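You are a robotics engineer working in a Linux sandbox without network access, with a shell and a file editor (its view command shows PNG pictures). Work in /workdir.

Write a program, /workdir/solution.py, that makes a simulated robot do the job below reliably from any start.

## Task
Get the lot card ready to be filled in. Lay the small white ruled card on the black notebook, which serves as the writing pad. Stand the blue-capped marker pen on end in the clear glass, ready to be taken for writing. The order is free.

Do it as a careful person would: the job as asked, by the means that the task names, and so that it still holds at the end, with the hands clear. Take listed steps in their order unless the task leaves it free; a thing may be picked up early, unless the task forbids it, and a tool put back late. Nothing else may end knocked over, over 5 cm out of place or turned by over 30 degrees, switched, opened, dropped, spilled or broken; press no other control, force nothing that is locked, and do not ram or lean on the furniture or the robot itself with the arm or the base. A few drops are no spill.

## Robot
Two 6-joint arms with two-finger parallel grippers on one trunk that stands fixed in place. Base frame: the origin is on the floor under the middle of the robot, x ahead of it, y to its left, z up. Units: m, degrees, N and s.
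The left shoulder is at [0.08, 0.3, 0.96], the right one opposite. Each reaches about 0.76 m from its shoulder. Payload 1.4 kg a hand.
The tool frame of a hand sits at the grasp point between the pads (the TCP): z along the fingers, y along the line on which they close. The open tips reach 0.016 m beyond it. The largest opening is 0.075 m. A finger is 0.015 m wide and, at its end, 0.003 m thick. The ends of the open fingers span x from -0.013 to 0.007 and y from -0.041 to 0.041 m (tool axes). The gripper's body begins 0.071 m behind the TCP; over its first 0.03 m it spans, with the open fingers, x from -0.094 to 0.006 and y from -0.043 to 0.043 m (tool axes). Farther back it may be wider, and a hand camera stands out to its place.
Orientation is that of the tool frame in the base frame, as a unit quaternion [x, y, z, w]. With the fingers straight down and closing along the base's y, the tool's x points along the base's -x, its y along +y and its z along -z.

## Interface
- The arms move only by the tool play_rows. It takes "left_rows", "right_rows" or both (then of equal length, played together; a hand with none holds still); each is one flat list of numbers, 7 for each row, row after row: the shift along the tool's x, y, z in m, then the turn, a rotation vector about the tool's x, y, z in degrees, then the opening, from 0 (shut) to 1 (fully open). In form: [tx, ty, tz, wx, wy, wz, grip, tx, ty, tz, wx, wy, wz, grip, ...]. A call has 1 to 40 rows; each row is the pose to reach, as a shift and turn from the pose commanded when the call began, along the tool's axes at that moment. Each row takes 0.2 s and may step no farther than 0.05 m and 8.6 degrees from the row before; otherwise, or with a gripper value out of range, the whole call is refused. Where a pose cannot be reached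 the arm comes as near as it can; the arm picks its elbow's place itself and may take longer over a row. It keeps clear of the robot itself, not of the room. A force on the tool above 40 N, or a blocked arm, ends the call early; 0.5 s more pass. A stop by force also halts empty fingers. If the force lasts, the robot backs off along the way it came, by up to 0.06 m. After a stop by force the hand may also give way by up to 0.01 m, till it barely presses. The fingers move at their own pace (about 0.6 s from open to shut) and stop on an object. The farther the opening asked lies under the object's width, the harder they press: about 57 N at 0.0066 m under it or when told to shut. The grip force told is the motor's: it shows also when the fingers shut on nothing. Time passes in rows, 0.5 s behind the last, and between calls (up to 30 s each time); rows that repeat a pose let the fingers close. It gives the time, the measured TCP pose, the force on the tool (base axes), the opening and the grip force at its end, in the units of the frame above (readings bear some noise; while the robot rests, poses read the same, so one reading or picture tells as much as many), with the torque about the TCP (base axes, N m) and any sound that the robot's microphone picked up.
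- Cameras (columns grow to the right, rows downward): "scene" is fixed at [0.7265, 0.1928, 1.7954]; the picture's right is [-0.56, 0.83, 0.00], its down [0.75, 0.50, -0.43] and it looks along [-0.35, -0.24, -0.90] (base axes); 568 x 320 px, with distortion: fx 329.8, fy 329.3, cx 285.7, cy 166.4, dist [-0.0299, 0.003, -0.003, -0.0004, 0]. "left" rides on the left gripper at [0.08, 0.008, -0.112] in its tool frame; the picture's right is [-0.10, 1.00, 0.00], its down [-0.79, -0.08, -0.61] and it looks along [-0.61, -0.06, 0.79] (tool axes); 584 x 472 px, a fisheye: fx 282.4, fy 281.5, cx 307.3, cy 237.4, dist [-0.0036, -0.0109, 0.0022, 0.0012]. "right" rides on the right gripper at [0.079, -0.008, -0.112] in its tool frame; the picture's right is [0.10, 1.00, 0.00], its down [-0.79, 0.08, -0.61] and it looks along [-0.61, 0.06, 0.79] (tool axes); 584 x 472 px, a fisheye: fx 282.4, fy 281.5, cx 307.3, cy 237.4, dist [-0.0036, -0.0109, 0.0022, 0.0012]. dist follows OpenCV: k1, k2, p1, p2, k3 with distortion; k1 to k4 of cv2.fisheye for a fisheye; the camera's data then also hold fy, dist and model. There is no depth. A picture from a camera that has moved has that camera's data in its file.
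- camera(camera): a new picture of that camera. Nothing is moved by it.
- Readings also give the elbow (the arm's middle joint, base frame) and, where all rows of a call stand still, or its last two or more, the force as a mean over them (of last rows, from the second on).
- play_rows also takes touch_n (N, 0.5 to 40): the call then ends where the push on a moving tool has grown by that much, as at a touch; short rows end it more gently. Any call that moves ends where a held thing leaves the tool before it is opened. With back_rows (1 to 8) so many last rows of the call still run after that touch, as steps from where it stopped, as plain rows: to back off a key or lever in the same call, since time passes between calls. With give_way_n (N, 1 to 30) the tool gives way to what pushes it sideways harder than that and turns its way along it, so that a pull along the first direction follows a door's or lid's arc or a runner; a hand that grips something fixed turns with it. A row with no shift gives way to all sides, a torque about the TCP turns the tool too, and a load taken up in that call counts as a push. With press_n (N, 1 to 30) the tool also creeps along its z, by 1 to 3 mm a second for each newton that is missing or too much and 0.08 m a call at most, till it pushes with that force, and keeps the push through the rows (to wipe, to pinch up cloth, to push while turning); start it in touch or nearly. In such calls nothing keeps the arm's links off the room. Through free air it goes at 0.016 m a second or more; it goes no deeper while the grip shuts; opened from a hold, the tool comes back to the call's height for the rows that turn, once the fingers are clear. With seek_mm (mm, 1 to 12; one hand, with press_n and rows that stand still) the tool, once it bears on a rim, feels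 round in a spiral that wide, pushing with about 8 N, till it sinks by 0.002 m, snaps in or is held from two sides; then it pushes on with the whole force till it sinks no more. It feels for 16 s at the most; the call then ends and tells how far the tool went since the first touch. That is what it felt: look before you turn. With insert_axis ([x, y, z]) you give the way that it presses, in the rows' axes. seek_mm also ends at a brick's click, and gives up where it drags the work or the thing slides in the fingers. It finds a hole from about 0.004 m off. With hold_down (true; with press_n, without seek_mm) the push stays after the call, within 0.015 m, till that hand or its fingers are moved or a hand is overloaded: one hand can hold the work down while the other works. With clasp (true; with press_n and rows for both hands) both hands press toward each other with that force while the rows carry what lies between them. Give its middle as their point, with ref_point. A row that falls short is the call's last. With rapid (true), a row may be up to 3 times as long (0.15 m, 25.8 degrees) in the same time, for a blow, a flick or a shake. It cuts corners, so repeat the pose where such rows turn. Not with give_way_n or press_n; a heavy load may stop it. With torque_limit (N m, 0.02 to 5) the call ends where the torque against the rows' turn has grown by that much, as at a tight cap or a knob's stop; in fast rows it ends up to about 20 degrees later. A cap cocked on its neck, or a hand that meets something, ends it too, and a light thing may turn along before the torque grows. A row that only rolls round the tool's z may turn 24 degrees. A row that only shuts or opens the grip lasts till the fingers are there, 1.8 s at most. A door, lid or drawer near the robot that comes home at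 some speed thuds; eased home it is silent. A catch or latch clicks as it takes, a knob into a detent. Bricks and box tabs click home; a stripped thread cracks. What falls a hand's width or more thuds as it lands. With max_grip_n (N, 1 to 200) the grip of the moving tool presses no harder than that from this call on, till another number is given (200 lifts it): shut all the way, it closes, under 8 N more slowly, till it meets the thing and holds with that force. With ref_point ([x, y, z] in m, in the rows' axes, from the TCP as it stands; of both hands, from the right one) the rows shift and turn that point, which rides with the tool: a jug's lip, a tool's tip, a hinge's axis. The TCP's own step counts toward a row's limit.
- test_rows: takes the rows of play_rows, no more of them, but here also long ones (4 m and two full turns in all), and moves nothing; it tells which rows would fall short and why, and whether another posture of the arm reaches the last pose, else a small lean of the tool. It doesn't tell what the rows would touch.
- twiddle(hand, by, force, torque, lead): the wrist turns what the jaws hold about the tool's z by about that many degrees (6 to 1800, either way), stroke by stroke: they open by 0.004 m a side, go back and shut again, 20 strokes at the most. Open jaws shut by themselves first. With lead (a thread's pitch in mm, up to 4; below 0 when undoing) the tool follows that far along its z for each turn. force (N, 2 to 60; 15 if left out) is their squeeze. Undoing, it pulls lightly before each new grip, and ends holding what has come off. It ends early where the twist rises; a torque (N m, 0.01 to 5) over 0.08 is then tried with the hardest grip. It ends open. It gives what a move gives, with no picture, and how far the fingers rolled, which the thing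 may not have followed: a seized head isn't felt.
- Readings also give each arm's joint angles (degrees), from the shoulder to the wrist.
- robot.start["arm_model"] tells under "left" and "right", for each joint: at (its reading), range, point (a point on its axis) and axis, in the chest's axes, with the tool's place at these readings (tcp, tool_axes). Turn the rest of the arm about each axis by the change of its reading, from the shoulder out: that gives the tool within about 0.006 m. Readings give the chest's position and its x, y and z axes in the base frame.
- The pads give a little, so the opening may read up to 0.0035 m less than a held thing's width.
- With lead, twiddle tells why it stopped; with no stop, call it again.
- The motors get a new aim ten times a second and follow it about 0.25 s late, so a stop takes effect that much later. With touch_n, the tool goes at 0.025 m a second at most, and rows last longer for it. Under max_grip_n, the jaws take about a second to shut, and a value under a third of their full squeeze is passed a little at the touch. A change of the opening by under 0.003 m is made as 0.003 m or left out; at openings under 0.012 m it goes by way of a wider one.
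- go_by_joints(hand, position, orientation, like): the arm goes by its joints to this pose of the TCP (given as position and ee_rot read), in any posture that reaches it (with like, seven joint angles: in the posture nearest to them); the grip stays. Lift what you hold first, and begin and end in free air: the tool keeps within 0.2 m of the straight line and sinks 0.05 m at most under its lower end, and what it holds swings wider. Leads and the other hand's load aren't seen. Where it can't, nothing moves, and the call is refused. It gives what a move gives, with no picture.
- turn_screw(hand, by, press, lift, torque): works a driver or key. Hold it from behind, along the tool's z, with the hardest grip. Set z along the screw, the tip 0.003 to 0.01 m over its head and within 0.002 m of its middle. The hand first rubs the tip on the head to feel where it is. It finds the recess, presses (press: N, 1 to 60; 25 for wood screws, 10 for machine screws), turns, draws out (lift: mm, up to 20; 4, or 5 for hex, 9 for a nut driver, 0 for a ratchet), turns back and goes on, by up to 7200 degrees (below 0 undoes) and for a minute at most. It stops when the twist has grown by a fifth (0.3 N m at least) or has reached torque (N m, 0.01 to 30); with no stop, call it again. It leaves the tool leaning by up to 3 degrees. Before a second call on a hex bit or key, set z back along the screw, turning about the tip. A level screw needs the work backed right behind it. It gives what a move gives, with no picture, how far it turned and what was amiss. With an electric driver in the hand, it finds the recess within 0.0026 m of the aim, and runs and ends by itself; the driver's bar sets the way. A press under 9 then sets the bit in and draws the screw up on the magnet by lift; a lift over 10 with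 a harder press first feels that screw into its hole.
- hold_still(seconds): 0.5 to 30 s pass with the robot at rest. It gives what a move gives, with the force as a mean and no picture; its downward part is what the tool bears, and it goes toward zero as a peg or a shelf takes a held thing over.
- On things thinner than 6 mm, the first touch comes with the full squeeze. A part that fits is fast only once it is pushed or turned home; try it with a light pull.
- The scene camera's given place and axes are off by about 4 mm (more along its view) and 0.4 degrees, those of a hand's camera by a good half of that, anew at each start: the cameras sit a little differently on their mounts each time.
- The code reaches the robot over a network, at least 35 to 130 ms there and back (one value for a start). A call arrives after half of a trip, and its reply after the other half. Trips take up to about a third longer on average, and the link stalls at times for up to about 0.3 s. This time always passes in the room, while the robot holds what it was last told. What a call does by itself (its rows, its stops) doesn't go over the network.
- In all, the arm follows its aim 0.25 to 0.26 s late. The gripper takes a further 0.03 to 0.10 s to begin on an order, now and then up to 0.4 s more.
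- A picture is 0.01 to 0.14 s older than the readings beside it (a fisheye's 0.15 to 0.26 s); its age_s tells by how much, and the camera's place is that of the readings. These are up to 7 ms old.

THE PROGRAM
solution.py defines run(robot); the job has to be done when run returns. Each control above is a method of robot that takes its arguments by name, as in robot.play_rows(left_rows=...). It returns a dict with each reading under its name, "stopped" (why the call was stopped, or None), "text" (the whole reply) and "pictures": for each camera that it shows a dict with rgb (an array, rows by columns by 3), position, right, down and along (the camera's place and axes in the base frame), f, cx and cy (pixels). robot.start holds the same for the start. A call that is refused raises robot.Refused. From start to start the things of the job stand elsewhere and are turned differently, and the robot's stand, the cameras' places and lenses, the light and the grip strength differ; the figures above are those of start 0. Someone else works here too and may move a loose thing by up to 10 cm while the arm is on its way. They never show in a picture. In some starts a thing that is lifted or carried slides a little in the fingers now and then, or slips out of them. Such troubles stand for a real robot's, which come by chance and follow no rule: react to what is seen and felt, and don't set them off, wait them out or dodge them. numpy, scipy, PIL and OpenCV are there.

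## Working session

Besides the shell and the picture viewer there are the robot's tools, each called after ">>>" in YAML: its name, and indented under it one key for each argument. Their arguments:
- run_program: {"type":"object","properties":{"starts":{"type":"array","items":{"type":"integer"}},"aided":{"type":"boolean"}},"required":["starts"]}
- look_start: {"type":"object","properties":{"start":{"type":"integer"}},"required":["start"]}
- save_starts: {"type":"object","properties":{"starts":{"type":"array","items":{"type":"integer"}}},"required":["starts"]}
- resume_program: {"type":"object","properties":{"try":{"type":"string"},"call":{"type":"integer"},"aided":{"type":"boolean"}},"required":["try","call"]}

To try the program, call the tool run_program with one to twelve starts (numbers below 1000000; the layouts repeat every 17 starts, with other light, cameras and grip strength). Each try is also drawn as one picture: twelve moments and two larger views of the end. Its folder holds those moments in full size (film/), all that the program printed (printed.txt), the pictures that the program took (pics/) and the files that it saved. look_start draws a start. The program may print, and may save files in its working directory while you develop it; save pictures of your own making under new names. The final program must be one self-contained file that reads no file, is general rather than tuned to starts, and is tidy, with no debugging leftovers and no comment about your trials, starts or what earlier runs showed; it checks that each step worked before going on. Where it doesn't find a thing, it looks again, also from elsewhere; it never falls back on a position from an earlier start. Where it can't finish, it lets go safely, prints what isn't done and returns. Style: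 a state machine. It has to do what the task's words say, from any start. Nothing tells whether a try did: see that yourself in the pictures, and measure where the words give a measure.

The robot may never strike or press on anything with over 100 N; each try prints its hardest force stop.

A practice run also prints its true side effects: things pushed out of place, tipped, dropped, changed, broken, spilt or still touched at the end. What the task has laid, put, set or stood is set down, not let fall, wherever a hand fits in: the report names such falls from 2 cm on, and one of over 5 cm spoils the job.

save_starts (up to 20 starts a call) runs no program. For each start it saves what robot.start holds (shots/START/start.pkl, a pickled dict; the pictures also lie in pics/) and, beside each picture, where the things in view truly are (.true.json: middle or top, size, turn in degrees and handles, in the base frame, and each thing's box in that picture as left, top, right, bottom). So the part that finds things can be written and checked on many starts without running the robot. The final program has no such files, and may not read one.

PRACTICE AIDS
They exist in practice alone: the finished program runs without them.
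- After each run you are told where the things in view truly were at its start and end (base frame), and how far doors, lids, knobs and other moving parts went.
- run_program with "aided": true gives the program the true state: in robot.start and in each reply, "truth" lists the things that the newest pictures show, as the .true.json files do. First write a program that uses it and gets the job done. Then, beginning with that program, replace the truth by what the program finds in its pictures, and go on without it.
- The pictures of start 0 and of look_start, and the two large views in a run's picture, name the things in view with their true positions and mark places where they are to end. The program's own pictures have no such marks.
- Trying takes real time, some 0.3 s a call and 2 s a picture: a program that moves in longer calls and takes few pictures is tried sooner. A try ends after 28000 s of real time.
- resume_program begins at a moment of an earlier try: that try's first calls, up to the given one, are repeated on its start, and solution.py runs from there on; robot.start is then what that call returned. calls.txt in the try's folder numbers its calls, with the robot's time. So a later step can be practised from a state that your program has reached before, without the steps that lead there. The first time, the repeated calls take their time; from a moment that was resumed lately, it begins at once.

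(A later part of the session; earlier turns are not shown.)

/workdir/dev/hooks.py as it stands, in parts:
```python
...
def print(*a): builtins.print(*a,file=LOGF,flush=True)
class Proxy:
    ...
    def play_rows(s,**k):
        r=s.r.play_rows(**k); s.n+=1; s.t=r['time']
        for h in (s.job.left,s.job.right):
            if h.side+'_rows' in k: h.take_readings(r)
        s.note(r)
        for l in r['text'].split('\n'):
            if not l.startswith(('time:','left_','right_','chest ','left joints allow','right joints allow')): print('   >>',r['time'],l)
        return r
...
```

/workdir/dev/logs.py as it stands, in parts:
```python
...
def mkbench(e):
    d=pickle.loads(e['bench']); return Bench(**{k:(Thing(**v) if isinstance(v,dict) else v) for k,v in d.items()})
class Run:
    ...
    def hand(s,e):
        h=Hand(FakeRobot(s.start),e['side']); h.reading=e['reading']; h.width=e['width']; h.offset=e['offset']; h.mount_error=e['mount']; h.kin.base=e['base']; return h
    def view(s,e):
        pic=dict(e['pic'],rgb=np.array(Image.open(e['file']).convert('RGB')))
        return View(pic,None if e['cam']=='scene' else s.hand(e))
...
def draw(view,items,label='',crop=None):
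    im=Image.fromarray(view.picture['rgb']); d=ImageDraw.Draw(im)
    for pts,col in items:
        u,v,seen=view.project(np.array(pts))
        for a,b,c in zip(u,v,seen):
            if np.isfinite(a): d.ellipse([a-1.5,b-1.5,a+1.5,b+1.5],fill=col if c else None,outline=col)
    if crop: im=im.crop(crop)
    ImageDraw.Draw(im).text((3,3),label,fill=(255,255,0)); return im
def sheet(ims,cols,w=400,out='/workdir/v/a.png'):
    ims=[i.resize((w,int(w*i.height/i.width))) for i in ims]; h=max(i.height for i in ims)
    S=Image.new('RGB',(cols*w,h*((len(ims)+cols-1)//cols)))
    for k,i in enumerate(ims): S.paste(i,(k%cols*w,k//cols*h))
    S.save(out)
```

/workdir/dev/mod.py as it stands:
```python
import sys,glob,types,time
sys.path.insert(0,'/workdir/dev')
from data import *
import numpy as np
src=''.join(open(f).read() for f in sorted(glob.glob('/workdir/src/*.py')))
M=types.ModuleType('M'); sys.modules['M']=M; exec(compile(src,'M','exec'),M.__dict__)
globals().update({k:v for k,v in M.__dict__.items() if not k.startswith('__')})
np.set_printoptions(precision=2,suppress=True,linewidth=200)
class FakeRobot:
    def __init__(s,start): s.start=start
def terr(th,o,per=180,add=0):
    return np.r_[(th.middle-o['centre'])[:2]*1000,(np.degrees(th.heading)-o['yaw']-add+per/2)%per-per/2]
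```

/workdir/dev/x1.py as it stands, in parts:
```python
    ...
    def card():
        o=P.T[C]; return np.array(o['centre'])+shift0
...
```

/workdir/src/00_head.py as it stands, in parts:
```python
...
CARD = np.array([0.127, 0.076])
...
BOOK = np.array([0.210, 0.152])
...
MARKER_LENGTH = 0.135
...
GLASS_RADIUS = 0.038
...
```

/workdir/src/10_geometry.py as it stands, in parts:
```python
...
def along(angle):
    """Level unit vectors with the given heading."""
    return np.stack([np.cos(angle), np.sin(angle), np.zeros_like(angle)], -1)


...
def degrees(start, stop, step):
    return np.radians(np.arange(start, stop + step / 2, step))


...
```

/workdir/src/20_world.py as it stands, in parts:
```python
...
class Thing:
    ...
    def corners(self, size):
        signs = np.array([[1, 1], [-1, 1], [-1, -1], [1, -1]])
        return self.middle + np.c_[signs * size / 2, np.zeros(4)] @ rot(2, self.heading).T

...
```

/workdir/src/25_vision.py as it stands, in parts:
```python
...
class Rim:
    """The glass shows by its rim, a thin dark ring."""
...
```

>>> run_program:
  starts: [17,18,19,21,22,23,25,29]
  aided: true

```text
start 17: the program ran to its end; ended at 170 s after 99 calls; force stops 0; side effects: none; picture: runs/019_start17/film.png
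truly, at the start (base frame, m): lot card middle [0.613, 0.03, 0.783], turned -113.0 degrees; notebook middle [0.554, 0.275, 0.788], turned -164.0 degrees; marker pen middle [0.516, -0.134, 0.791], turned -109.0 degrees; tumbler middle [0.481, -0.27, 0.828], turned 128.0 degrees; paper offcut middle [0.752, 0.273, 0.785], turned -90.0 degrees; paper offcut middle [0.763, 0.218, 0.787], turned -89.0 degrees; paper offcut middle [0.773, 0.28, 0.787], turned -90.0 degrees; paper offcut middle [0.77, 0.316, 0.809], turned -99.0 degrees; paper offcut middle [0.766, 0.329, 0.784], turned -90.0 degrees; long paper trimming middle [0.786, 0.26, 0.792], its own corners [[0.718, 0.316, 0.79], [0.75, 0.27, 0.796], [0.86, 0.21, 0.785], [0.729, 0.325, 0.789]], 100% lying open; paper offcut middle [0.784, 0.274, 0.789], turned -89.0 degrees; kitchen scale tare button middle [0.494, 0.685, 0.801], slid to -0.0 (shut 0.0, open 0.002); paper offcut middle [0.801, 0.237, 0.787], turned -90.0 degrees; paper offcut middle [0.796, 0.195, 0.785], turned -86.0 degrees
truly, at the end (base frame, m): lot card middle [0.556, 0.276, 0.796], turned -87.0 degrees; notebook middle [0.553, 0.274, 0.788], turned -164.0 degrees; marker pen middle [0.478, -0.267, 0.861], turned -27.0 degrees; tumbler middle [0.481, -0.27, 0.828], turned 128.0 degrees; kitchen scale tare button middle [0.494, 0.685, 0.801], slid to -0.0 (shut 0.0, open 0.002); kitchen scale middle [0.58, 0.74, 0.791], turned -90.0 degrees; large carrier bag middle [0.575, -0.757, 0.782], its own corners [[0.455, -0.6, 0.782], [0.455, -0.92, 0.782], [0.695, -0.92, 0.782], [0.695, -0.6, 0.784]], 100% lying open
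truly, parts that move: kitchen scale tare button slides from 0 (shut) to 2 (open) mm: -0 at the start, -0 to -0 on the way, -0 at the end

start 18: the program ran to its end; ended at 145 s after 80 calls; force stops 0; side effects: none; picture: runs/019_start18/film.png
truly, at the start (base frame, m): lot card middle [0.483, 0.039, 0.783], turned -90.0 degrees; notebook middle [0.532, 0.235, 0.788], turned 63.0 degrees; marker pen middle [0.522, -0.194, 0.791], turned 140.0 degrees; tumbler middle [0.642, -0.141, 0.828], turned -91.0 degrees; paper offcut middle [0.763, 0.318, 0.787], turned -89.0 degrees; paper offcut middle [0.752, 0.373, 0.785], turned -90.0 degrees; paper offcut middle [0.773, 0.38, 0.787], turned -90.0 degrees; long paper trimming middle [0.786, 0.36, 0.792], its own corners [[0.718, 0.416, 0.79], [0.75, 0.37, 0.796], [0.86, 0.31, 0.785], [0.729, 0.425, 0.789]], 100% lying open; paper offcut middle [0.796, 0.295, 0.785], turned -86.0 degrees; paper offcut middle [0.77, 0.416, 0.809], turned -99.0 degrees; paper offcut middle [0.801, 0.337, 0.787], turned -90.0 degrees; paper offcut middle [0.784, 0.374, 0.789], turned -89.0 degrees; paper offcut middle [0.766, 0.429, 0.784], turned -90.0 degrees; large carrier bag middle [0.575, -0.657, 0.782], its own corners [[0.455, -0.5, 0.782], [0.455, -0.82, 0.782], [0.695, -0.82, 0.782], [0.695, -0.5, 0.784]], 100% lying open
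truly, at the end (base frame, m): lot card middle [0.534, 0.242, 0.796], turned -44.0 degrees; notebook middle [0.532, 0.235, 0.788], turned 63.0 degrees; marker pen middle [0.642, -0.14, 0.861], turned -2.0 degrees; tumbler middle [0.642, -0.141, 0.828], turned -91.0 degrees; large carrier bag middle [0.575, -0.657, 0.782], its own corners [[0.455, -0.5, 0.782], [0.455, -0.82, 0.782], [0.695, -0.82, 0.782], [0.695, -0.5, 0.784]], 100% lying open
truly, parts that move: kitchen scale tare button slides from 0 (shut) to 2 (open) mm: -0 at the start, -0 to -0 on the way, -0 at the end

start 19: the program ran to its end; ended at 221 s after 122 calls; force stops 0; side effects: none; picture: runs/019_start19/film.png
truly, at the start (base frame, m): lot card middle [0.56, 0.13, 0.783], turned 168.0 degrees; notebook middle [0.552, 0.385, 0.788], turned -153.0 degrees; marker pen middle [0.559, -0.2, 0.791], turned -39.0 degrees; tumbler middle [0.56, -0.365, 0.828], turned -72.0 degrees; paper offcut middle [0.763, 0.318, 0.787], turned -89.0 degrees; paper offcut middle [0.752, 0.373, 0.785], turned -90.0 degrees; paper offcut middle [0.773, 0.38, 0.787], turned -90.0 degrees; long paper trimming middle [0.786, 0.36, 0.792], its own corners [[0.718, 0.416, 0.79], [0.75, 0.37, 0.796], [0.86, 0.31, 0.785], [0.729, 0.425, 0.789]], 100% lying open; paper offcut middle [0.796, 0.295, 0.785], turned -86.0 degrees; paper offcut middle [0.77, 0.416, 0.809], turned -99.0 degrees; paper offcut middle [0.801, 0.337, 0.787], turned -90.0 degrees; paper offcut middle [0.784, 0.374, 0.789], turned -89.0 degrees; paper offcut middle [0.766, 0.429, 0.784], turned -90.0 degrees; large carrier bag middle [0.575, -0.657, 0.782], its own corners [[0.455, -0.5, 0.782], [0.455, -0.82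, 0.782], [0.695, -0.82, 0.782], [0.695, -0.5, 0.784]], 100% lying open
truly, at the end (base frame, m): lot card middle [0.557, 0.387, 0.796], turned 153.0 degrees; notebook middle [0.552, 0.385, 0.788], turned -153.0 degrees; marker pen middle [0.555, -0.368, 0.861], turned -24.0 degrees; tumbler middle [0.56, -0.365, 0.828], turned -72.0 degrees; large carrier bag middle [0.575, -0.657, 0.782], its own corners [[0.455, -0.5, 0.782], [0.455, -0.82, 0.782], [0.695, -0.82, 0.782], [0.695, -0.5, 0.784]], 100% lying open
truly, parts that move: kitchen scale tare button slides from 0 (shut) to 2 (open) mm: -0 at the start, -0 to -0 on the way, -0 at the end
1x TAKE_MARKER: the marker is not where it was seen

start 21: the program ran to its end; ended at 163 s after 97 calls; force stops 0; side effects: none; picture: runs/019_start21/film.png
truly, at the start (base frame, m): lot card middle [0.573, 0.104, 0.783], turned 77.0 degrees; notebook middle [0.539, 0.405, 0.788], turned -171.0 degrees; marker pen middle [0.584, -0.124, 0.791], turned -97.0 degrees; tumbler middle [0.515, -0.385, 0.828], turned -62.0 degrees; paper offcut middle [0.763, 0.318, 0.787], turned -89.0 degrees; paper offcut middle [0.752, 0.373, 0.785], turned -90.0 degrees; paper offcut middle [0.773, 0.38, 0.787], turned -90.0 degrees; long paper trimming middle [0.786, 0.36, 0.792], its own corners [[0.718, 0.416, 0.79], [0.75, 0.37, 0.796], [0.86, 0.31, 0.785], [0.729, 0.425, 0.789]], 100% lying open; paper offcut middle [0.77, 0.416, 0.809], turned -99.0 degrees; paper offcut middle [0.796, 0.295, 0.785], turned -86.0 degrees; paper offcut middle [0.801, 0.337, 0.787], turned -90.0 degrees; paper offcut middle [0.784, 0.374, 0.789], turned -89.0 degrees; paper offcut middle [0.766, 0.429,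 0.784], turned -90.0 degrees; large carrier bag middle [0.575, -0.657, 0.782], its own corners [[0.455, -0.5, 0.782], [0.455, -0.82, 0.782], [0.695, -0.82, 0.782], [0.695, -0.5, 0.784]], 100% lying open
truly, at the end (base frame, m): lot card middle [0.545, 0.402, 0.796], turned 99.0 degrees; notebook middle [0.539, 0.405, 0.788], turned -171.0 degrees; marker pen middle [0.515, -0.38, 0.861], turned 56.0 degrees; tumbler middle [0.515, -0.385, 0.828], turned -62.0 degrees; large carrier bag middle [0.575, -0.657, 0.782], its own corners [[0.455, -0.5, 0.782], [0.455, -0.82, 0.782], [0.695, -0.82, 0.782], [0.695, -0.5, 0.784]], 100% lying open; kitchen scale middle [0.58, 0.84, 0.791], turned -90.0 degrees
truly, parts that move: kitchen scale tare button slides from 0 (shut) to 2 (open) mm: -0 at the start, -0 to -0 on the way, -0 at the end

start 22: the program ran to its end; ended at 186 s after 114 calls; force stops 0; side effects: none; picture: runs/019_start22/film.png
truly, at the start (base frame, m): lot card middle [0.611, -0.053, 0.783], turned 146.0 degrees; notebook middle [0.548, 0.281, 0.788], turned -23.0 degrees; marker pen middle [0.527, -0.145, 0.791], turned -175.0 degrees; tumbler middle [0.631, -0.337, 0.828], turned -127.0 degrees; paper offcut middle [0.752, 0.273, 0.785], turned -90.0 degrees; paper offcut middle [0.763, 0.218, 0.787], turned -89.0 degrees; paper offcut middle [0.773, 0.28, 0.787], turned -90.0 degrees; paper offcut middle [0.77, 0.316, 0.809], turned -99.0 degrees; paper offcut middle [0.766, 0.329, 0.784], turned -90.0 degrees; long paper trimming middle [0.786, 0.26, 0.792], its own corners [[0.718, 0.316, 0.79], [0.75, 0.27, 0.796], [0.86, 0.21, 0.785], [0.729, 0.325, 0.789]], 100% lying open; kitchen scale tare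 button middle [0.494, 0.685, 0.801], slid to -0.0 (shut 0.0, open 0.002); paper offcut middle [0.784, 0.274, 0.789], turned -89.0 degrees; paper offcut middle [0.801, 0.237, 0.787], turned -90.0 degrees; paper offcut middle [0.796, 0.195, 0.785], turned -86.0 degrees
truly, at the end (base frame, m): lot card middle [0.55, 0.277, 0.796], turned 126.0 degrees; notebook middle [0.548, 0.281, 0.788], turned -23.0 degrees; marker pen middle [0.607, -0.345, 0.861], turned -163.0 degrees; tumbler middle [0.631, -0.337, 0.828], turned -127.0 degrees; large carrier bag middle [0.575, -0.757, 0.782], its own corners [[0.455, -0.6, 0.782], [0.455, -0.92, 0.782], [0.695, -0.92, 0.782], [0.695, -0.6, 0.784]], 100% lying open
truly, parts that move: kitchen scale tare button slides from 0 (shut) to 2 (open) mm: -0 at the start, -0 to -0 on the way, -0 at the end

start 23: the program ran to its end; ended at 155 s after 86 calls; force stops 0; side effects: none; picture: runs/019_start23/film.png
truly, at the start (base frame, m): lot card middle [0.535, 0.047, 0.783], turned -179.0 degrees; notebook middle [0.566, 0.231, 0.788], turned 28.0 degrees; marker pen middle [0.501, -0.11, 0.791], turned 159.0 degrees; tumbler middle [0.602, -0.264, 0.828], turned 170.0 degrees; paper offcut middle [0.763, 0.318, 0.787], turned -89.0 degrees; paper offcut middle [0.752, 0.373, 0.785], turned -90.0 degrees; paper offcut middle [0.773, 0.38, 0.787], turned -90.0 degrees; long paper trimming middle [0.786, 0.36, 0.792], its own corners [[0.718, 0.416, 0.79], [0.75, 0.37, 0.796], [0.86, 0.31, 0.785], [0.729, 0.425, 0.789]], 100% lying open; paper offcut middle [0.796, 0.295, 0.785], turned -86.0 degrees; paper offcut middle [0.77, 0.416, 0.809], turned -99.0 degrees; paper offcut middle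 [0.801, 0.337, 0.787], turned -90.0 degrees; paper offcut middle [0.784, 0.374, 0.789], turned -89.0 degrees; paper offcut middle [0.766, 0.429, 0.784], turned -90.0 degrees; large carrier bag middle [0.575, -0.657, 0.782], its own corners [[0.455, -0.5, 0.782], [0.455, -0.82, 0.782], [0.695, -0.82, 0.782], [0.695, -0.5, 0.784]], 100% lying open
truly, at the end (base frame, m): lot card middle [0.569, 0.23, 0.796], turned 154.0 degrees; notebook middle [0.566, 0.231, 0.788], turned 28.0 degrees; marker pen middle [0.602, -0.266, 0.861], turned 73.0 degrees; tumbler middle [0.602, -0.264, 0.828], turned 170.0 degrees; large carrier bag middle [0.575, -0.657, 0.782], its own corners [[0.455, -0.5, 0.782], [0.455, -0.82, 0.782], [0.695, -0.82, 0.782], [0.695, -0.5, 0.784]], 100% lying open
truly, parts that move: kitchen scale tare button slides from 0 (shut) to 2 (open) mm: -0 at the start, -0 to -0 on the way, -0 at the end

start 25: the program ran to its end; ended at 223 s after 118 calls; force stops 0; side effects: marker on the floor; picture: runs/019_start25/film.png
truly, at the start (base frame, m): lot card middle [0.614, 0.027, 0.783], turned -72.0 degrees; notebook middle [0.594, 0.245, 0.788], turned 27.0 degrees; marker pen middle [0.594, -0.129, 0.791], turned 50.0 degrees; tumbler middle [0.542, -0.272, 0.828], turned -140.0 degrees; paper offcut middle [0.802, 0.373, 0.785], turned -90.0 degrees; paper offcut middle [0.813, 0.318, 0.787], turned -89.0 degrees; large carrier bag middle [0.625, -0.657, 0.782], its own corners [[0.505, -0.5, 0.782], [0.505, -0.82, 0.782], [0.745, -0.82, 0.782], [0.745, -0.5, 0.784]], 100% lying open; paper offcut middle [0.823, 0.38, 0.787], turned -90.0 degrees
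truly, at the end (base frame, m): lot card middle [0.604, 0.25, 0.796], turned -74.0 degrees; notebook middle [0.594, 0.245, 0.788], turned 27.0 degrees; marker pen middle [0.403, -0.087, 0.009], turned -156.0 degrees; tumbler middle [0.542, -0.272, 0.828], turned -140.0 degrees; kitchen scale tare button middle [0.544, 0.785, 0.801], slid to -0.0 (shut 0.0, open 0.002); large carrier bag middle [0.625, -0.657, 0.782], its own corners [[0.505, -0.5, 0.782], [0.505, -0.82, 0.782], [0.745, -0.82, 0.782], [0.745, -0.5, 0.784]], 100% lying open
truly, parts that move: kitchen scale tare button slides from 0 (shut) to 2 (open) mm: -0 at the start, -0 to -0 on the way, -0 at the end
1x TAKE_MARKER: the fingers are not at the end of the marker; 1x    >> 99.0 stopped in row 6 (right hand): the held thing left the tool; 1x TAKE_MARKER: right hand: stopped in row 6 (right hand): the held thing; 1x    >> 100.3 heard: thud; 1x RECOVER: right hand: a straight move leaves the arm's reach; 1x Not done: the marker does not stand in the glass.

start 29: the program ran to its end; ended at 387 s after 199 calls; force stops 0; side effects: none; picture: runs/019_start29/film.png
truly, at the start (base frame, m): lot card middle [0.624, -0.043, 0.783], turned -52.0 degrees; notebook middle [0.634, 0.215, 0.788], turned 104.0 degrees; marker pen middle [0.639, -0.217, 0.791], turned -167.0 degrees; tumbler middle [0.687, -0.338, 0.828], turned -14.0 degrees; paper offcut middle [0.802, 0.323, 0.785], turned -90.0 degrees; paper offcut middle [0.813, 0.268, 0.787], turned -89.0 degrees; paper offcut middle [0.823, 0.33, 0.787], turned -90.0 degrees; paper offcut middle [0.82, 0.366, 0.809], turned -99.0 degrees; paper offcut middle [0.816, 0.379, 0.784], turned -90.0 degrees; long paper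 trimming middle [0.836, 0.31, 0.792], its own corners [[0.768, 0.366, 0.79], [0.8, 0.32, 0.796], [0.91, 0.26, 0.785], [0.779, 0.375, 0.789]], 100% lying open
truly, at the end (base frame, m): lot card middle [0.636, 0.224, 0.796], turned -7.0 degrees; notebook middle [0.634, 0.215, 0.788], turned 104.0 degrees; marker pen middle [0.682, -0.356, 0.856], turned -138.0 degrees; tumbler middle [0.687, -0.338, 0.828], turned -14.0 degrees; large carrier bag middle [0.625, -0.707, 0.782], its own corners [[0.505, -0.55, 0.782], [0.505, -0.87, 0.782], [0.745, -0.87, 0.782], [0.745, -0.55, 0.784]], 100% lying open
truly, parts that move: kitchen scale tare button slides from 0 (shut) to 2 (open) mm: -0 at the start, -0 to -0 on the way, -0 at the end
2x STAND_MARKER: the marker could not be brought into the glass
```

```bash
cd /workdir && for s in 25 29; do echo == $s; grep -v '^SURVEY\|CALIB\|shift' runs/019_start$s/log.txt | cut -c1-190; done
```

```text
== 25
SEARCH t=6 call 3 c[ 1 -6] b[ 1 -4] m[ -1 -10] g-
INSPECT_GLASS t=57 call 28 c[ 2 -5] b[ 2 -4] m[ 0 -7] g[12  4]
    standing 1 0.00
TAKE_MARKER t=62 call 30 c[ 2 -5] b[ 2 -4] m[ 0 -7] g[-2 -8]
    [moved marker pen t=70.2] [-39. -37.  -1.] to [ 555. -166.  790.] 50.0 54 tcp dist 50
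TAKE_MARKER: the fingers are not at the end of the marker
RECOVER t=73 call 38 c[ 2 -5] b[ 2 -4] m[38 38] g[-2 -8]
INSPECT_GLASS t=83 call 43 c[ 2 -5] b[ 2 -4] m[-1 -7] g[-2 -8]
    standing 1 0.00
TAKE_MARKER t=87 call 45 c[ 2 -5] b[ 2 -4] m[-1 -7] g[-3 -9]
    [held marker pen t=99.0] [ 73.1 102.7  29.5] tilt 153
   >> 99.0 stopped in row 6 (right hand): the held thing left the tool; the commanded pose is now the measured one
TAKE_MARKER: right hand: stopped in row 6 (right hand): the held thing left the tool; the commanded pose is now the measured one
RECOVER t=99 call 53 c[ 2 -5] b[ 2 -4] m- g[-3 -9]
    [held marker pen t=100.3] [285.8 375.5 728.8] tilt 0
   >> 100.3 heard: thud
RECOVER: right hand: a straight move leaves the arm's reach
RECOVER t=100 call 54 c[ 2 -5] b[ 2 -4] m- g[-3 -9]
SEARCH t=105 call 56 c[ 2 -5] b[ 2 -4] m- g[-3 -9]
SLIDE_CARD t=123 call 65 c[ 2 -5] b[ 2 -4] m- g[-3 -9]
    pressed: y 16 depth 124 tip 153 inside 12 c[ 3 -9]  left tilt 36 roll -87
    pressed: y 3 depth 85 tip 101 inside 26 c[ 1 -9]  left tilt 37 roll -82
    pressed: y -10 depth 43 tip 43 inside 33 c[ 0 -8]  left tilt 36 roll -78
    pressed: y -18 depth 20 tip 13 inside 27 c[ 0 -7]  left tilt 37 roll -75
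TAKE_CARD t=141 call 76 c[-1 -7] b[ 2 -4] m- g[-3 -9]
SLIDE_CARD t=144 call 78 c[ 1 -4] b[ 2 -4] m- g[-3 -9]
    pressed: y -22 depth 31 tip 46 inside 22 c[ 2 -9]  left tilt 23 roll -85
    pressed: y -22 depth 20 tip 32 inside 23 c[ 1 -9]  left tilt 24 roll -85
TAKE_CARD t=156 call 85 c[ 1 -9] b[ 2 -4] m- g[-3 -9]
    [moved lot card t=173.6] [0. 1. 6.] to [512. -12. 789.] -76.0 7 tcp dist 48
    [held lot card t=177.5] [-26.6  -0.8  40.5] tilt 20
    hold mid [-26.4   0.   41.7] moved 6.5
LAY_CARD t=178 call 96 c[-47  -5] b[ 2 -4] m- g[-3 -9]
    [held lot card t=180.3] [-26.    4.3  40.9] tilt 25
    hold mid [-23.6   0.   42.8] moved 3.0
    [moved lot card t=194.2] [  6.   1. -20.] to [604. 250. 796.] -74.0 0 tcp dist 68
SEARCH t=201 call 108 c[ 1 -5] b[ 2 -4] m- g[-3 -9]
Not done: the marker does not stand in the glass.
END {'lot card': ([0.604, 0.25, 0.796], -74.0, 0), 'notebook': ([0.594, 0.245, 0.788], 27.0, 0), 'marker pen': ([0.403, -0.087, 0.009], -156.0, 0), 'tumbler': ([0.542, -0.272, 0.828], -140.0
== 29
INSPECT_GLASS t=48 call 25 c[ 1 -3] b[ 2 -1] m[ 1 -4] g[ 1 -2]
    standing 1 0.00
TAKE_MARKER t=53 call 27 c[ 1 -3] b[ 2 -1] m[ 1 -4] g[  5 -14]
    [held marker pen t=69.2] [-33.4   8.6  39.1] tilt 2
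    hold mid [-41.6  -0.   44.4] ang -50 cap moved 1.5
STAND_MARKER t=69 call 38 c[ 1 -3] b[ 2 -1] m- g[  5 -14]
    [held marker pen t=74.7] [-34.2  -1.4  36.9] tilt 99
    hold mid [-41.6  -0.   44.4] ang -50 cap moved 0.0
    glass stays False ['0.09/0.11', '0.69/0.69']
    [held marker pen t=80.6] [-35.2  12.   40.5] tilt 1
    [held marker pen t=86.2] [-33.6  -4.1  37.5] tilt 99
    hold mid [-45.2  -0.   49.4] ang -50 cap moved 6.2
    glass stays False ['0.09/0.10', '0.70/0.70']
    [held marker pen t=92.1] [-36.6  12.4  40.6] tilt 1
    [held marker pen t=97.7] [-34.1  -4.2  38.2] tilt 98
    hold mid [-48.2  -0.   52. ] ang -50 cap moved 4.0
    glass stays False ['0.12/0.12', '0.66/0.66']
    [held marker pen t=105.1] [-36.7  11.3  39.6] tilt 1
    [held marker pen t=110.6] [-36.3   0.3  37.5] tilt 99
    hold mid [-46.7  -0.   50.7] ang -50 cap moved 2.0
    glass stays False ['0.10/0.13', '0.68/0.68']
    [held marker pen t=121.4] [-35.6  11.5  41.1] tilt 2
    [held marker pen t=126.9] [-36.5  -0.9  37.4] tilt 98
    hold mid [-46.7  -0.   50.7] ang -50 cap moved 0.0
    glass stays False ['0.12/0.12', '0.67/0.67']
    [held marker pen t=135.3] [-35.9  12.   40.4] tilt 1
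    [held marker pen t=140.8] [-34.8  -4.1  37.9] tilt 99
    hold mid [-46.7  -0.   50.7] ang -50 cap moved 0.0
    glass stays False ['0.12/0.12', '0.69/0.69']
    [held marker pen t=146.8] [-35.9  11.9  40.3] tilt 1
STAND_MARKER: the marker could not be brought into the glass
RECOVER t=147 call 75 c[ 1 -3] b[ 2 -1] m- g[  1 -16]
    [held marker pen t=149.3] [-34.7   4.   39.2] tilt 1
    [held marker pen t=151.6] [-38.6   7.5  35.8] tilt 1
INSPECT_GLASS t=160 call 81 c[ 1 -3] b[ 2 -1] m[ 0 -5] g[ 1 -2]
    standing 1 0.00
TAKE_MARKER t=164 call 83 c[ 1 -3] b[ 2 -1] m[ 0 -5] g[  5 -15]
    [held marker pen t=181.3] [-35.5   7.3  39.2] tilt 1
    hold mid [-41.   0.  42.] ang -50 cap moved 0.0
STAND_MARKER t=181 call 95 c[ 1 -3] b[ 2 -1] m- g[  5 -15]
    [held marker pen t=187.0] [-35.4  -1.7  38.4] tilt 98
    hold mid [-46.1   0.   48.3] ang -50 cap moved 8.1
    glass stays False ['0.04/0.11', '0.69/0.69']
    [held marker pen t=194.2] [-36.7  11.   41.3] tilt 1
    [held marker pen t=199.8] [-35.6  -2.1  38.5] tilt 99
    hold mid [-44.6   0.   47. ] ang -50 cap moved 2.0
    glass stays False ['0.09/0.11', '0.72/0.72']
    [held marker pen t=205.8] [-37.1  12.   41.5] tilt 1
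    [held marker pen t=211.3] [-34.9  -3.   38.2] tilt 98
    hold mid [-44.6   0.   47. ] ang -50 cap moved 0.0
    glass stays False ['0.08/0.13', '0.68/0.68']
    [held marker pen t=217.4] [-37.6  11.8  41.1] tilt 1
    [held marker pen t=222.9] [-35.4  -4.3  39.6] tilt 98
    hold mid [-46.1   0.   48.3] ang -50 cap moved 2.0
    glass stays False ['0.12/0.13', '0.67/0.67']
    [held marker pen t=230.2] [-37.6  11.8  41.5] tilt 1
    [held marker pen t=235.7] [-38.6   2.7  38.8] tilt 98
    hold mid [-46.1   0.   48.3] ang -50 cap moved 0.0
    glass stays False ['0.07/0.12', '0.72/0.72']
    [held marker pen t=244.1] [-38.4  12.   41.3] tilt 1
    [held marker pen t=249.6] [-35.4  -2.1  38.6] tilt 98
    hold mid [-45.2   0.   49.4] ang -50 cap moved 1.5
    glass stays False ['0.12/0.14', '0.72/0.72']
    [held marker pen t=255.6] [-37.3  11.7  41.5] tilt 1
STAND_MARKER: the marker could not be brought into the glass
RECOVER t=256 call 129 c[ 1 -3] b[ 2 -1] m- g[  1 -15]
    [held marker pen t=257.9] [-35.3   4.   39.8] tilt 2
    [held marker pen t=260.1] [-39.5   4.9  36.7] tilt 1
INSPECT_GLASS t=269 call 135 c[ 1 -3] b[ 2 -1] m[ 0 -4] g[ 0 -2]
    standing 1 0.00
TAKE_MARKER t=273 call 137 c[ 1 -3] b[ 2 -1] m[ 0 -4] g[ -2 -13]
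    [held marker pen t=290.1] [-43.1   5.7  25.8] tilt 17
    hold mid [-44.9   0.   28.9] ang -65 cap moved 2.0
STAND_MARKER t=290 call 149 c[ 1 -3] b[ 2 -1] m- g[ -2 -13]
    [held marker pen t=296.3] [-32.   -3.8  42.6] tilt 96
    hold mid [-47.9   0.   31.9] ang -65 cap moved 4.3
    glass stays True ['0.06/0.08', '0.28/0.72']
    [held marker pen t=298.7] [-33.2   0.4  40. ] tilt 95
    [held marker pen t=301.7] [-28.6   1.4  41. ] tilt 96
    glass stays True ['0.04/0.12', '0.26/0.66']
    lowered True reached -12 marker-glass [ 6.  4. 34.] tilt 97 lean 8
    [held marker pen t=310.4] [-39.7   2.8  19.8] tilt 116
INSPECT_GLASS t=312 call 163 c[ 1 -3] b[ 2 -1] m- g[ -2 -13]
    standing 2 1.00
SLIDE_CARD t=328 call 171 c[ 1 -3] b[ 2 -1] m- g[-1 -2]
    pressed: y -51 depth 127 tip 177 inside 10 c[-2 -8]  right tilt 35 roll 86
    pressed: y -47 depth 95 tip 128 inside 23 c[-1 -3]  right tilt 37 roll 88
    pressed: y -49 depth 59 tip 71 inside 31 c[2 0]  right tilt 38 roll 89
    pressed: y -56 depth 32 tip 34 inside 22 c[3 0]  right tilt 38 roll 89
TAKE_CARD t=346 call 182 c[3 0] b[ 2 -1] m- g[-1 -2]
    [moved lot card t=365.2] [ 2. -2. 13.] to [525. -58. 796.] -58.0 11 tcp dist 70
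    [held lot card t=369.2] [-22.3   1.5  62.9] tilt 20
    hold mid [-22.7   0.   63.9] moved 4.9
LAY_CARD t=369 call 191 c[-50   8] b[ 2 -1] m- g[-1 -2]
    hold mid [-20.8   0.   64.2] moved 1.8
    [moved lot card t=381.0] [  0.   2. -32.] to [636. 224. 796.] -7.0 0 tcp dist 93
    standing 1 1.00
END {'lot card': ([0.636, 0.224, 0.796], -7.0, 0), 'notebook': ([0.634, 0.215, 0.788], 104.0, 0), 'marker pen': ([0.682, -0.356, 0.856], -138.0, 116), 'tumbler': ([0.687, -0.338, 0.828], -14
```

View /workdir/runs/019_start25/film.png

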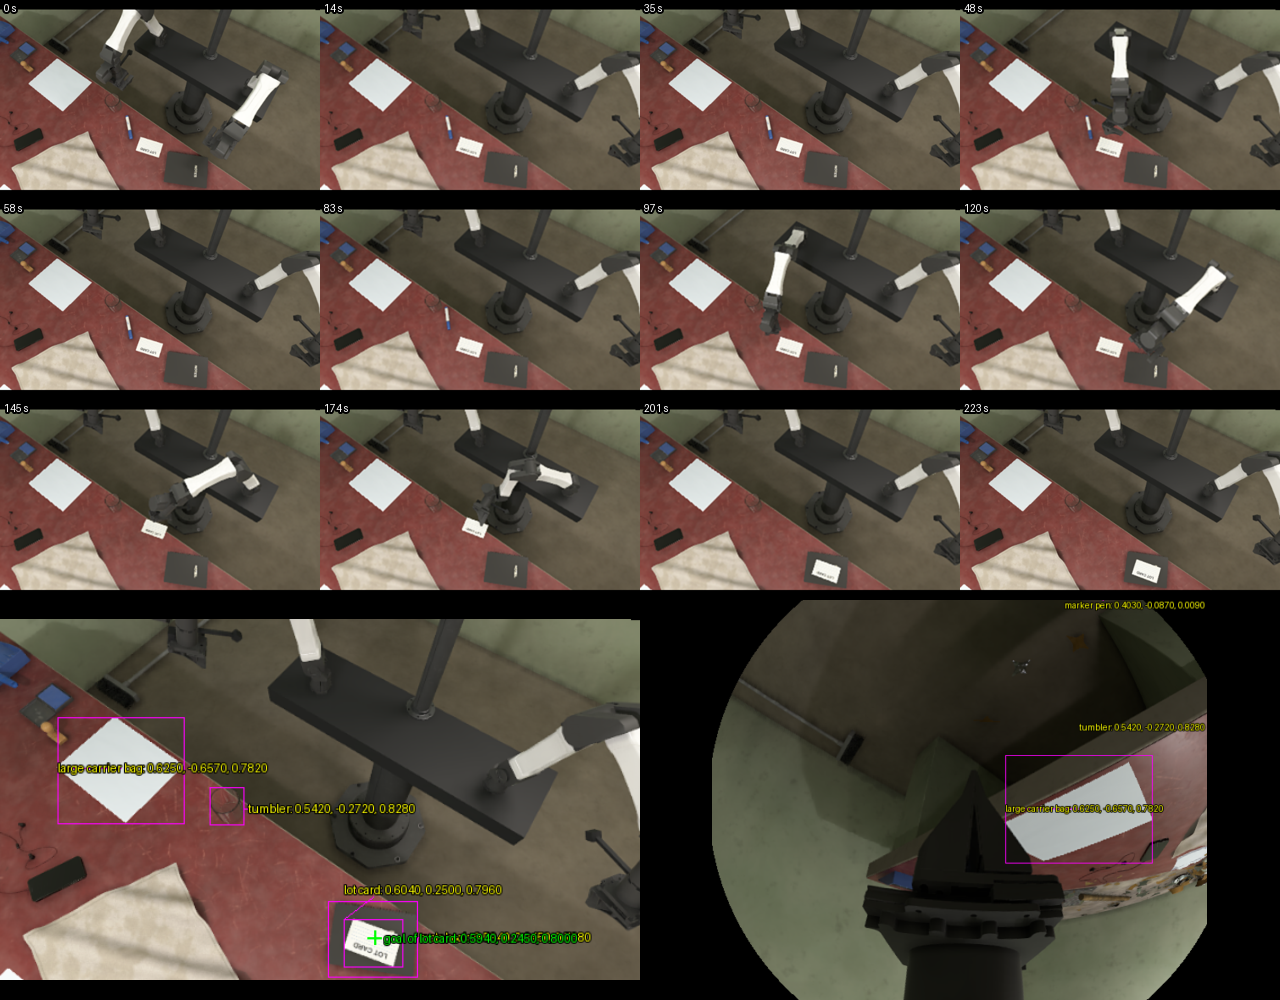

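```bash
cd /workdir/dev && cat > t_show.py <<'E'
from logs import *
r=Run(sys.argv[1]); a,b=int(sys.argv[2]),int(sys.argv[3]); ims=[]; np.set_printoptions(precision=0)
for e in r.log:
    if a<=e['n']<=b:
        v=r.view(e); h=r.hand(e); p,R=h.pose; B=mkbench(e); it=[]
        if B.marker: it.append((B.marker.middle+np.outer(np.linspace(-.5,.5,8)*MARKER_LENGTH,along(B.marker.heading)),(0,255,0)))
        if B.glass: it.append((B.glass.middle+GLASS_RADIUS*Rim.SPOKES[::2],(255,255,0)))
        if B.card: it.append((B.card.corners(CARD),(0,255,255)))
        if B.book: it.append((B.book.corners(BOOK),(255,0,255)))
        print(e['n'],e['cam'],e['state'],'p',p*1000,'q',np.degrees(h.q),'w %.4f'%h.width,'top %.0f'%(B.top*1000),{k[:4]:(np.array(e['T'][k]['centre'])*1000,e['T'][k]['tilt']) for k in sys.argv[4:] if k in e['T']})
        ims.append(draw(v,it,'%d %s'%(e['n'],e['state'])))
sheet(ims[:12],min(4,len(ims)),400 if len(ims)>3 else 530)
E
python t_show.py 019_start25 33 53 'marker pen'; sed -n 44,56p ../runs/019_start25/calls.txt | cut -c1-200
```

```text
35 right TAKE_MARKER p [ 562. -169.  864.] q [ 16.  43.  74.  37.  84. -34.] w 0.0499 top 786 {'mark': (array([ 594., -129.,  791.]), 0)}
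38 right TAKE_MARKER p [ 563. -164.  804.] q [ 16.  48.  80.  25.  83. -34.] w 0.0168 top 786 {'mark': (array([ 558., -168.,  790.]), 48)}
43 scene SURVEY p [ 259. -598.  947.] q [-55.  12.  99.  52.  91.  -4.] w 0.0398 top 786 {'mark': (array([ 559., -169.,  790.]), 54)}
45 right INSPECT_GLASS p [ 521. -281.  998.] q [ 3. 36. 53. 71. 90. -0.] w 0.0398 top 786 {'mark': (array([ 559., -169.,  790.]), 54)}
47 right TAKE_MARKER p [ 535. -176.  912.] q [ 17.  42.  62.  55.  91. -13.] w 0.0398 top 786 {'mark': (array([ 559., -169.,  790.]), 54)}
49 right TAKE_MARKER p [ 588. -138.  866.] q [ 22.  63.  36.  60.  97. -29.] w 0.0495 top 786 {'mark': (array([ 559., -169.,  790.]), 54)}
52 right TAKE_MARKER p [ 587. -138.  805.] q [ 22.  64.  48.  48.  97. -29.] w 0.0168 top 786 {'mark': (array([ 559., -169.,  790.]), 53)}
44 87.1 s play_rows
45 87.3 s camera
46 89.5 s play_rows
47 89.6 s camera
48 91.8 s play_rows
49 92.0 s camera
50 94.2 s play_rows
51 96.5 s play_rows
52 96.7 s camera
53 99.0 s play_rows
54 100.3 s play_rows
55 105.2 s play_rows
56 105.3 s camera
```

View /workdir/v/a.png

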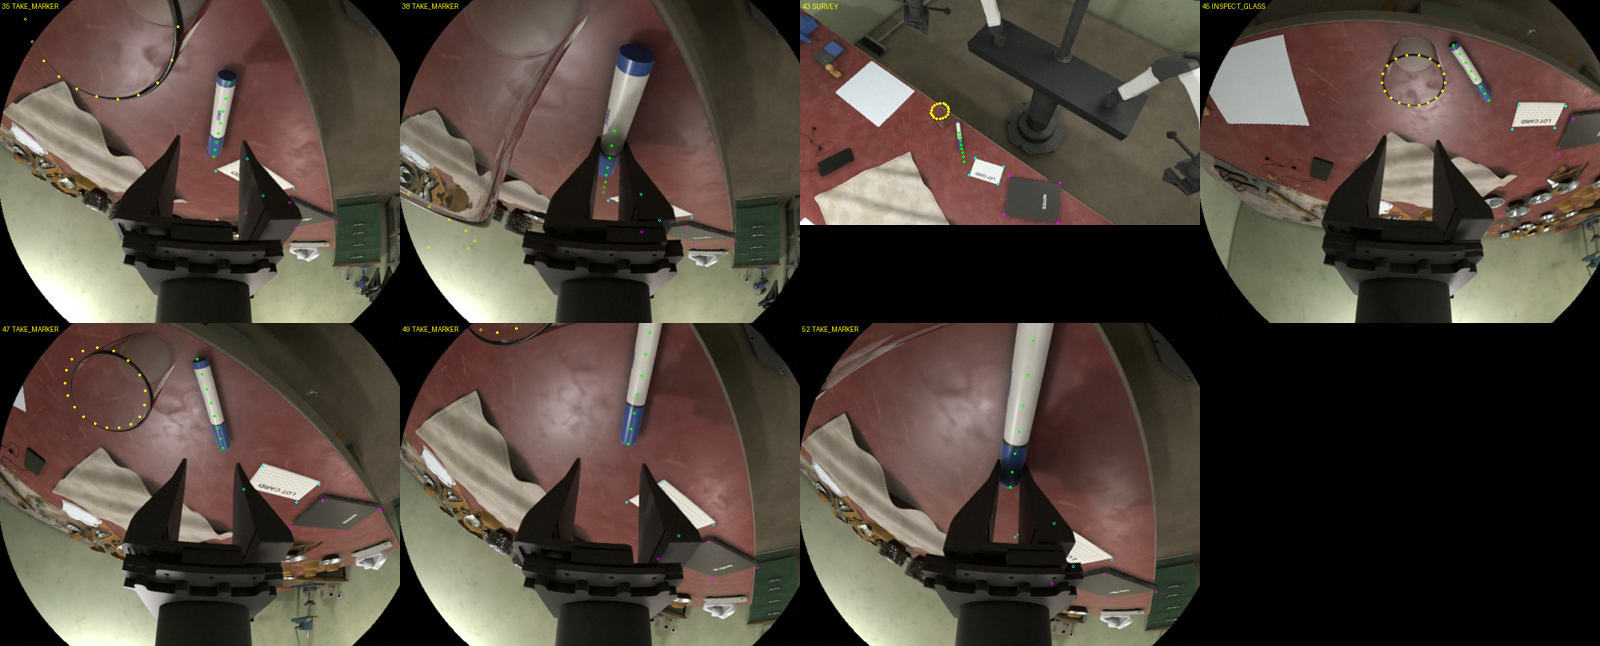

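```bash
cd /workdir && cat > solution.py <<'E'
import numpy as np
from scipy.spatial.transform import Rotation
def run(robot):
    r=robot.start
    for k in range(14):
        R=Rotation.from_quat(r['right_ee_rot']).as_matrix(); d=np.array([0,0,.006])@R
        r=robot.play_rows(right_rows=[*d,0,0,0,0])
        m=[o for o in r['truth'] if o['name']=='marker pen']
        print(r['time'],r['right_position'],r['right_grip_width'],r['right_grasp_force'],r['stopped'],m and (m[0]['centre'],m[0]['yaw'],m[0]['tilt']))
E
grep -n "" runs/019_start25/calls.txt | sed -n 50,54p
```

```text
50:50 94.2 s play_rows
51:51 96.5 s play_rows
52:52 96.7 s camera
53:53 99.0 s play_rows
54:54 100.3 s play_rows
```

>>> resume_program:
  try: "019_start25"
  call: 52
  aided: true

```text
start 25: the program ran to its end; ended at 110 s after 14 calls; force stops 0; side effects: none; picture: runs/020_start25/film.png
truly, at the start (base frame, m): lot card middle [0.614, 0.027, 0.783], turned -72.0 degrees; notebook middle [0.594, 0.245, 0.788], turned 27.0 degrees; marker pen middle [0.594, -0.129, 0.791], turned 50.0 degrees; tumbler middle [0.542, -0.272, 0.828], turned -140.0 degrees; paper offcut middle [0.802, 0.373, 0.785], turned -90.0 degrees; paper offcut middle [0.813, 0.318, 0.787], turned -89.0 degrees; large carrier bag middle [0.625, -0.657, 0.782], its own corners [[0.505, -0.5, 0.782], [0.505, -0.82, 0.782], [0.745, -0.82, 0.782], [0.745, -0.5, 0.784]], 100% lying open; paper offcut middle [0.823, 0.38, 0.787], turned -90.0 degrees
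truly, at the end (base frame, m): lot card middle [0.614, 0.027, 0.783], turned -72.0 degrees; notebook middle [0.594, 0.245, 0.788], turned 27.0 degrees; marker pen middle [0.56, -0.172, 0.79], turned 51.0 degrees; tumbler middle [0.542, -0.272, 0.828], turned -140.0 degrees; kitchen scale tare button middle [0.544, 0.785, 0.801], slid to -0.0 (shut 0.0, open 0.002); sack cloth middle [1.007, -0.159, 0.79], its own corners [[0.893, 0.151, 0.783], [0.742, -0.298, 0.785], [1.113, -0.475, 0.794], [1.275, 0.001, 0.788]], 94% lying open
truly, parts that move: kitchen scale tare button slides from 0 (shut) to 2 (open) mm: -0 at the start, -0 to -0 on the way, -0 at the end
97.6 [0.5881, -0.1295, 0.8026] 0.0168 48.6 None ([0.559, -0.169, 0.79], 46.0, 53)
98.4 [0.5881, -0.1295, 0.8029] 0.0168 48.3 None ([0.559, -0.169, 0.79], 46.0, 53)
99.3 [0.585, -0.1306, 0.8042] 0.0168 48.5 None ([0.556, -0.17, 0.792], 46.0, 54)
100.2 [0.5839, -0.1312, 0.807] 0.0168 49.0 None ([0.555, -0.171, 0.795], 47.0, 54)
101.0 [0.585, -0.1301, 0.8151] 0.0168 48.8 None ([0.556, -0.17, 0.803], 47.0, 54)
101.9 [0.5838, -0.131, 0.8178] 0.0168 48.8 None ([0.555, -0.171, 0.806], 47.0, 54)
102.8 [0.5836, -0.1313, 0.8231] 0.0168 48.5 None ([0.555, -0.171, 0.811], 47.0, 54)
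103.8 [0.584, -0.1304, 0.8284] 0.0168 48.4 None ([0.555, -0.171, 0.816], 47.0, 54)
105.3 [0.584, -0.1308, 0.836] 0.0 36.4 stopped in row 1 (right hand): the held thing left the tool; the commanded pose is now the measured one ([0.56, -0.172, 0.79], 51.0, 54)
106.5 [0.5822, -0.1328, 0.8357] 0.0 36.5 stopped in row 1 (right hand): the held thing left the tool; the commanded pose is now the measured one ([0.56, -0.172, 0.79], 51.0, 54)
107.6 [0.5814, -0.1329, 0.8398] 0.0 36.1 None ([0.56, -0.172, 0.79], 51.0, 54)
108.4 [0.5833, -0.132, 0.8499] 0.0 36.2 None ([0.56, -0.172, 0.79], 51.0, 54)
109.3 [0.5826, -0.1324, 0.8566] 0.0 36.3 None ([0.56, -0.172, 0.79], 51.0, 54)
110.1 [0.5842, -0.1314, 0.8655] 0.0 35.7 None ([0.56, -0.172, 0.79], 51.0, 54)
```

```bash
cd /workdir && for s in 17 18 19 21 22 23; do echo == $s; grep -v '^SURVEY\|CALIB\|pressed\|END\|standing' runs/019_start$s/log.txt | cut -c1-150 | sed '/SLIDE_CARD/,$d'; done
```

```text
== 17
    shift [ 0.8 -1.5  0.1]
    shift [ 0.4 -1.4  0.1]
INSPECT_GLASS t=49 call 25 c[ 0 -1] b[-5 -3] m[ 2 -2] g[-2 -1]
TAKE_MARKER t=53 call 27 c[ 0 -1] b[-5 -3] m[ 2 -2] g[-8 -2]
    [held marker pen t=65.7] [48.9  1.8 11. ] tilt 7
    hold mid [49.5  0.  12.9] ang 90 butt moved 3.0
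STAND_MARKER t=66 call 36 c[ 0 -1] b[-5 -3] m- g[-8 -2]
    [held marker pen t=71.0] [42.5  6.1 11.2] tilt 86
    hold mid [49.5  0.  15.9] ang 90 butt moved 3.0
    glass stays True ['0.00/0.08', '0.35/0.35']
    [held marker pen t=79.4] [44.3  4.5 14.6] tilt 87
    glass stays True ['-0.02/0.20', '0.28/0.28']
    lowered True reached -4 marker-glass [-2.  0. 34.] tilt 88 lean 5
    [held marker pen t=84.8] [46.2  5.7 10.4] tilt 90
INSPECT_GLASS t=87 call 50 c[ 0 -1] b[-5 -3] m- g[-8 -2]
== 18
    shift [-2.4  5.5  3.3]
    shift [-3.2  6.2  3.3]
INSPECT_GLASS t=47 call 25 c[-3  6] b[-4  6] m[-2  5] g[-6  7]
TAKE_MARKER t=52 call 27 c[-3  6] b[-4  6] m[-2  5] g[-5  4]
    [held marker pen t=66.8] [30.7  0.1 35.5] tilt 3
    hold mid [31.4  0.  37.9] ang 50 cap moved 3.0
STAND_MARKER t=67 call 36 c[-3  6] b[-4  6] m- g[-5  4]
    hold mid [31.4  0.  37.9] ang 50 cap moved 0.0
    glass stays True ['0.49/0.49', '0.60/0.60']
    glass stays True ['0.65/0.65', '0.28/0.28']
    lowered True reached -3 marker-glass [-1.  0. 34.] tilt 90 lean 0
INSPECT_GLASS t=87 call 49 c[-3  6] b[-4  6] m- g[-5  4]
== 19
    shift [10.7 -4.5  1.4]
    shift [10.4 -4.4  1.4]
INSPECT_GLASS t=48 call 25 c[10 -4] b[ 9 -5] m[ 7 -4] g[ 4 -6]
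TAKE_MARKER t=52 call 27 c[10 -4] b[ 9 -5] m[ 7 -4] g[ 3 -2]
    [moved marker pen t=57.9] [ 23. -97.   1.] to [ 582. -297.  792.] -48.0 54 tcp dist 77
TAKE_MARKER t=59 call 32 c[10 -4] b[ 9 -5] m[-16  93] g[ 3 -2]
    [held marker pen t=72.8] [-46.2   0.8  26. ] tilt 56
    hold mid [-42.4   0.   29.4] ang -65 butt moved 2.5
STAND_MARKER t=73 call 41 c[10 -4] b[ 9 -5] m- g[ 3 -2]
    [held marker pen t=79.7] [-40.2   0.1  31.8] tilt 90
    hold mid [-42.4   0.   29.4] ang -65 butt moved 0.0
    glass stays None ['0.00/0.10', '-0.02/0.17']
    [held marker pen t=85.7] [-48.2  -2.4  24.3] tilt 56
    [held marker pen t=91.2] [-39.4   0.2  31. ] tilt 90
    hold mid [-40.6   0.   28.5] ang -65 butt moved 2.0
    glass stays None ['0.02/0.08', '0.05/0.22']
    glass stays True ['0.14/0.14', '0.24/0.24']
    lowered True reached -1 marker-glass [-8. -3. 34.] tilt 91 lean 0
INSPECT_GLASS t=106 call 59 c[10 -4] b[ 9 -5] m- g[ 0 -5]
SEARCH t=118 call 65 c[10 -4] b[ 9 -5] m- g[ 2 -5]
INSPECT_GLASS t=122 call 67 c[10 -4] b[ 9 -5] m[119 -43] g[ 2 -5]
TAKE_MARKER t=127 call 71 c[10 -4] b[ 9 -5] m[119 -43] g[ 2 -6]
TAKE_MARKER: the marker is not where it was seen
RECOVER t=139 call 77 c[10 -4] b[ 9 -5] m- g[ 2 -6]
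SEARCH t=144 call 79 c[10 -4] b[ 9 -4] m- g[ 2 -6]
INSPECT_GLASS t=147 call 81 c[10 -4] b[ 9 -4] m[118 -44] g[ 2 -6]
== 21
    shift [-2.3 -4.6  3.1]
    shift [-2.5 -6.2  3.1]
INSPECT_GLASS t=46 call 25 c[-2 -6] b[-5 -9] m[ 1 -6] g[-1 -8]
TAKE_MARKER t=50 call 27 c[-2 -6] b[-5 -9] m[ 1 -6] g[-5 -4]
    [held marker pen t=63.3] [-37.9  -0.9  32.3] tilt 4
    hold mid [-40.5   0.   36.2] ang -55 cap moved 2.0
STAND_MARKER t=63 call 36 c[-2 -6] b[-5 -9] m- g[-5 -4]
    [held marker pen t=70.8] [-34.6   0.7  34.1] tilt 89
    hold mid [-41.3   0.   38.6] ang -55 cap moved 2.5
    glass stays True ['0.05/0.10', '0.71/0.71']
    glass stays True ['0.06/0.12', '0.59/0.59']
    lowered True reached -6 marker-glass [ 0.  4. 34.] tilt 91 lean 0
INSPECT_GLASS t=87 call 51 c[-2 -6] b[-5 -9] m- g[-5 -4]
== 22
    shift [-4.2 -3.   1.6]
    shift [-4.6 -3.2  1.6]
INSPECT_GLASS t=47 call 25 c[-5 -3] b[-6 -6] m[-3 -5] g[-5 -3]
TAKE_MARKER t=51 call 27 c[-5 -3] b[-6 -6] m[-3 -5] g[-13   0]
    [moved marker pen t=56.7] [  -9. -101.    1.] to [ 518. -246.  792.] -170.0 131 tcp dist 87
TAKE_MARKER t=58 call 33 c[-5 -3] b[-6 -6] m[ 7 97] g[-13   0]
    [held marker pen t=71.2] [-41.2  -1.9  24.1] tilt 127
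    hold mid [-36.3   0.   28.2] ang -65 cap moved 3.0
STAND_MARKER t=71 call 44 c[-5 -3] b[-6 -6] m- g[-13   0]
    hold mid [-38.7   0.   32.6] ang -65 cap moved 5.0
    glass stays True ['0.02/0.13', '0.63/0.63']
    glass stays True ['0.06/0.23', '0.72/0.72']
    lowered True reached 3 marker-glass [-15.  -1.  34.] tilt 94 lean 6
    [held marker pen t=88.8] [-43.2  -9.4  18. ] tilt 97
    [moved marker pen t=90.8] [-2. -6.  0.] to [ 607. -345.  861.] -163.0 93 tcp dist 114
INSPECT_GLASS t=91 call 57 c[-5 -3] b[-6 -6] m- g[-13   0]
== 23
    shift [-4.8 -5.5  0.9]
    shift [-4.3 -5.2  0.9]
INSPECT_GLASS t=48 call 25 c[-4 -5] b[-2 -4] m[-4 -7] g[-3 -5]
TAKE_MARKER t=52 call 27 c[-4 -5] b[-2 -4] m[-4 -7] g[-9 -9]
    [held marker pen t=64.2] [-42.5   1.1  28.7] tilt 1
    hold mid [-43.  -0.  28.] ang -65 cap moved 0.0
STAND_MARKER t=64 call 36 c[-4 -5] b[-2 -4] m- g[-9 -9]
    hold mid [-47.2  -0.   33.3] ang -65 cap moved 6.7
    glass stays True ['0.02/0.21', '0.49/0.49']
    glass stays True ['0.00/0.12', '0.47/0.47']
    lowered True reached -2 marker-glass [-2. -3. 34.] tilt 91 lean 0
INSPECT_GLASS t=85 call 49 c[-4 -5] b[-2 -4] m- g[-9 -9]
```

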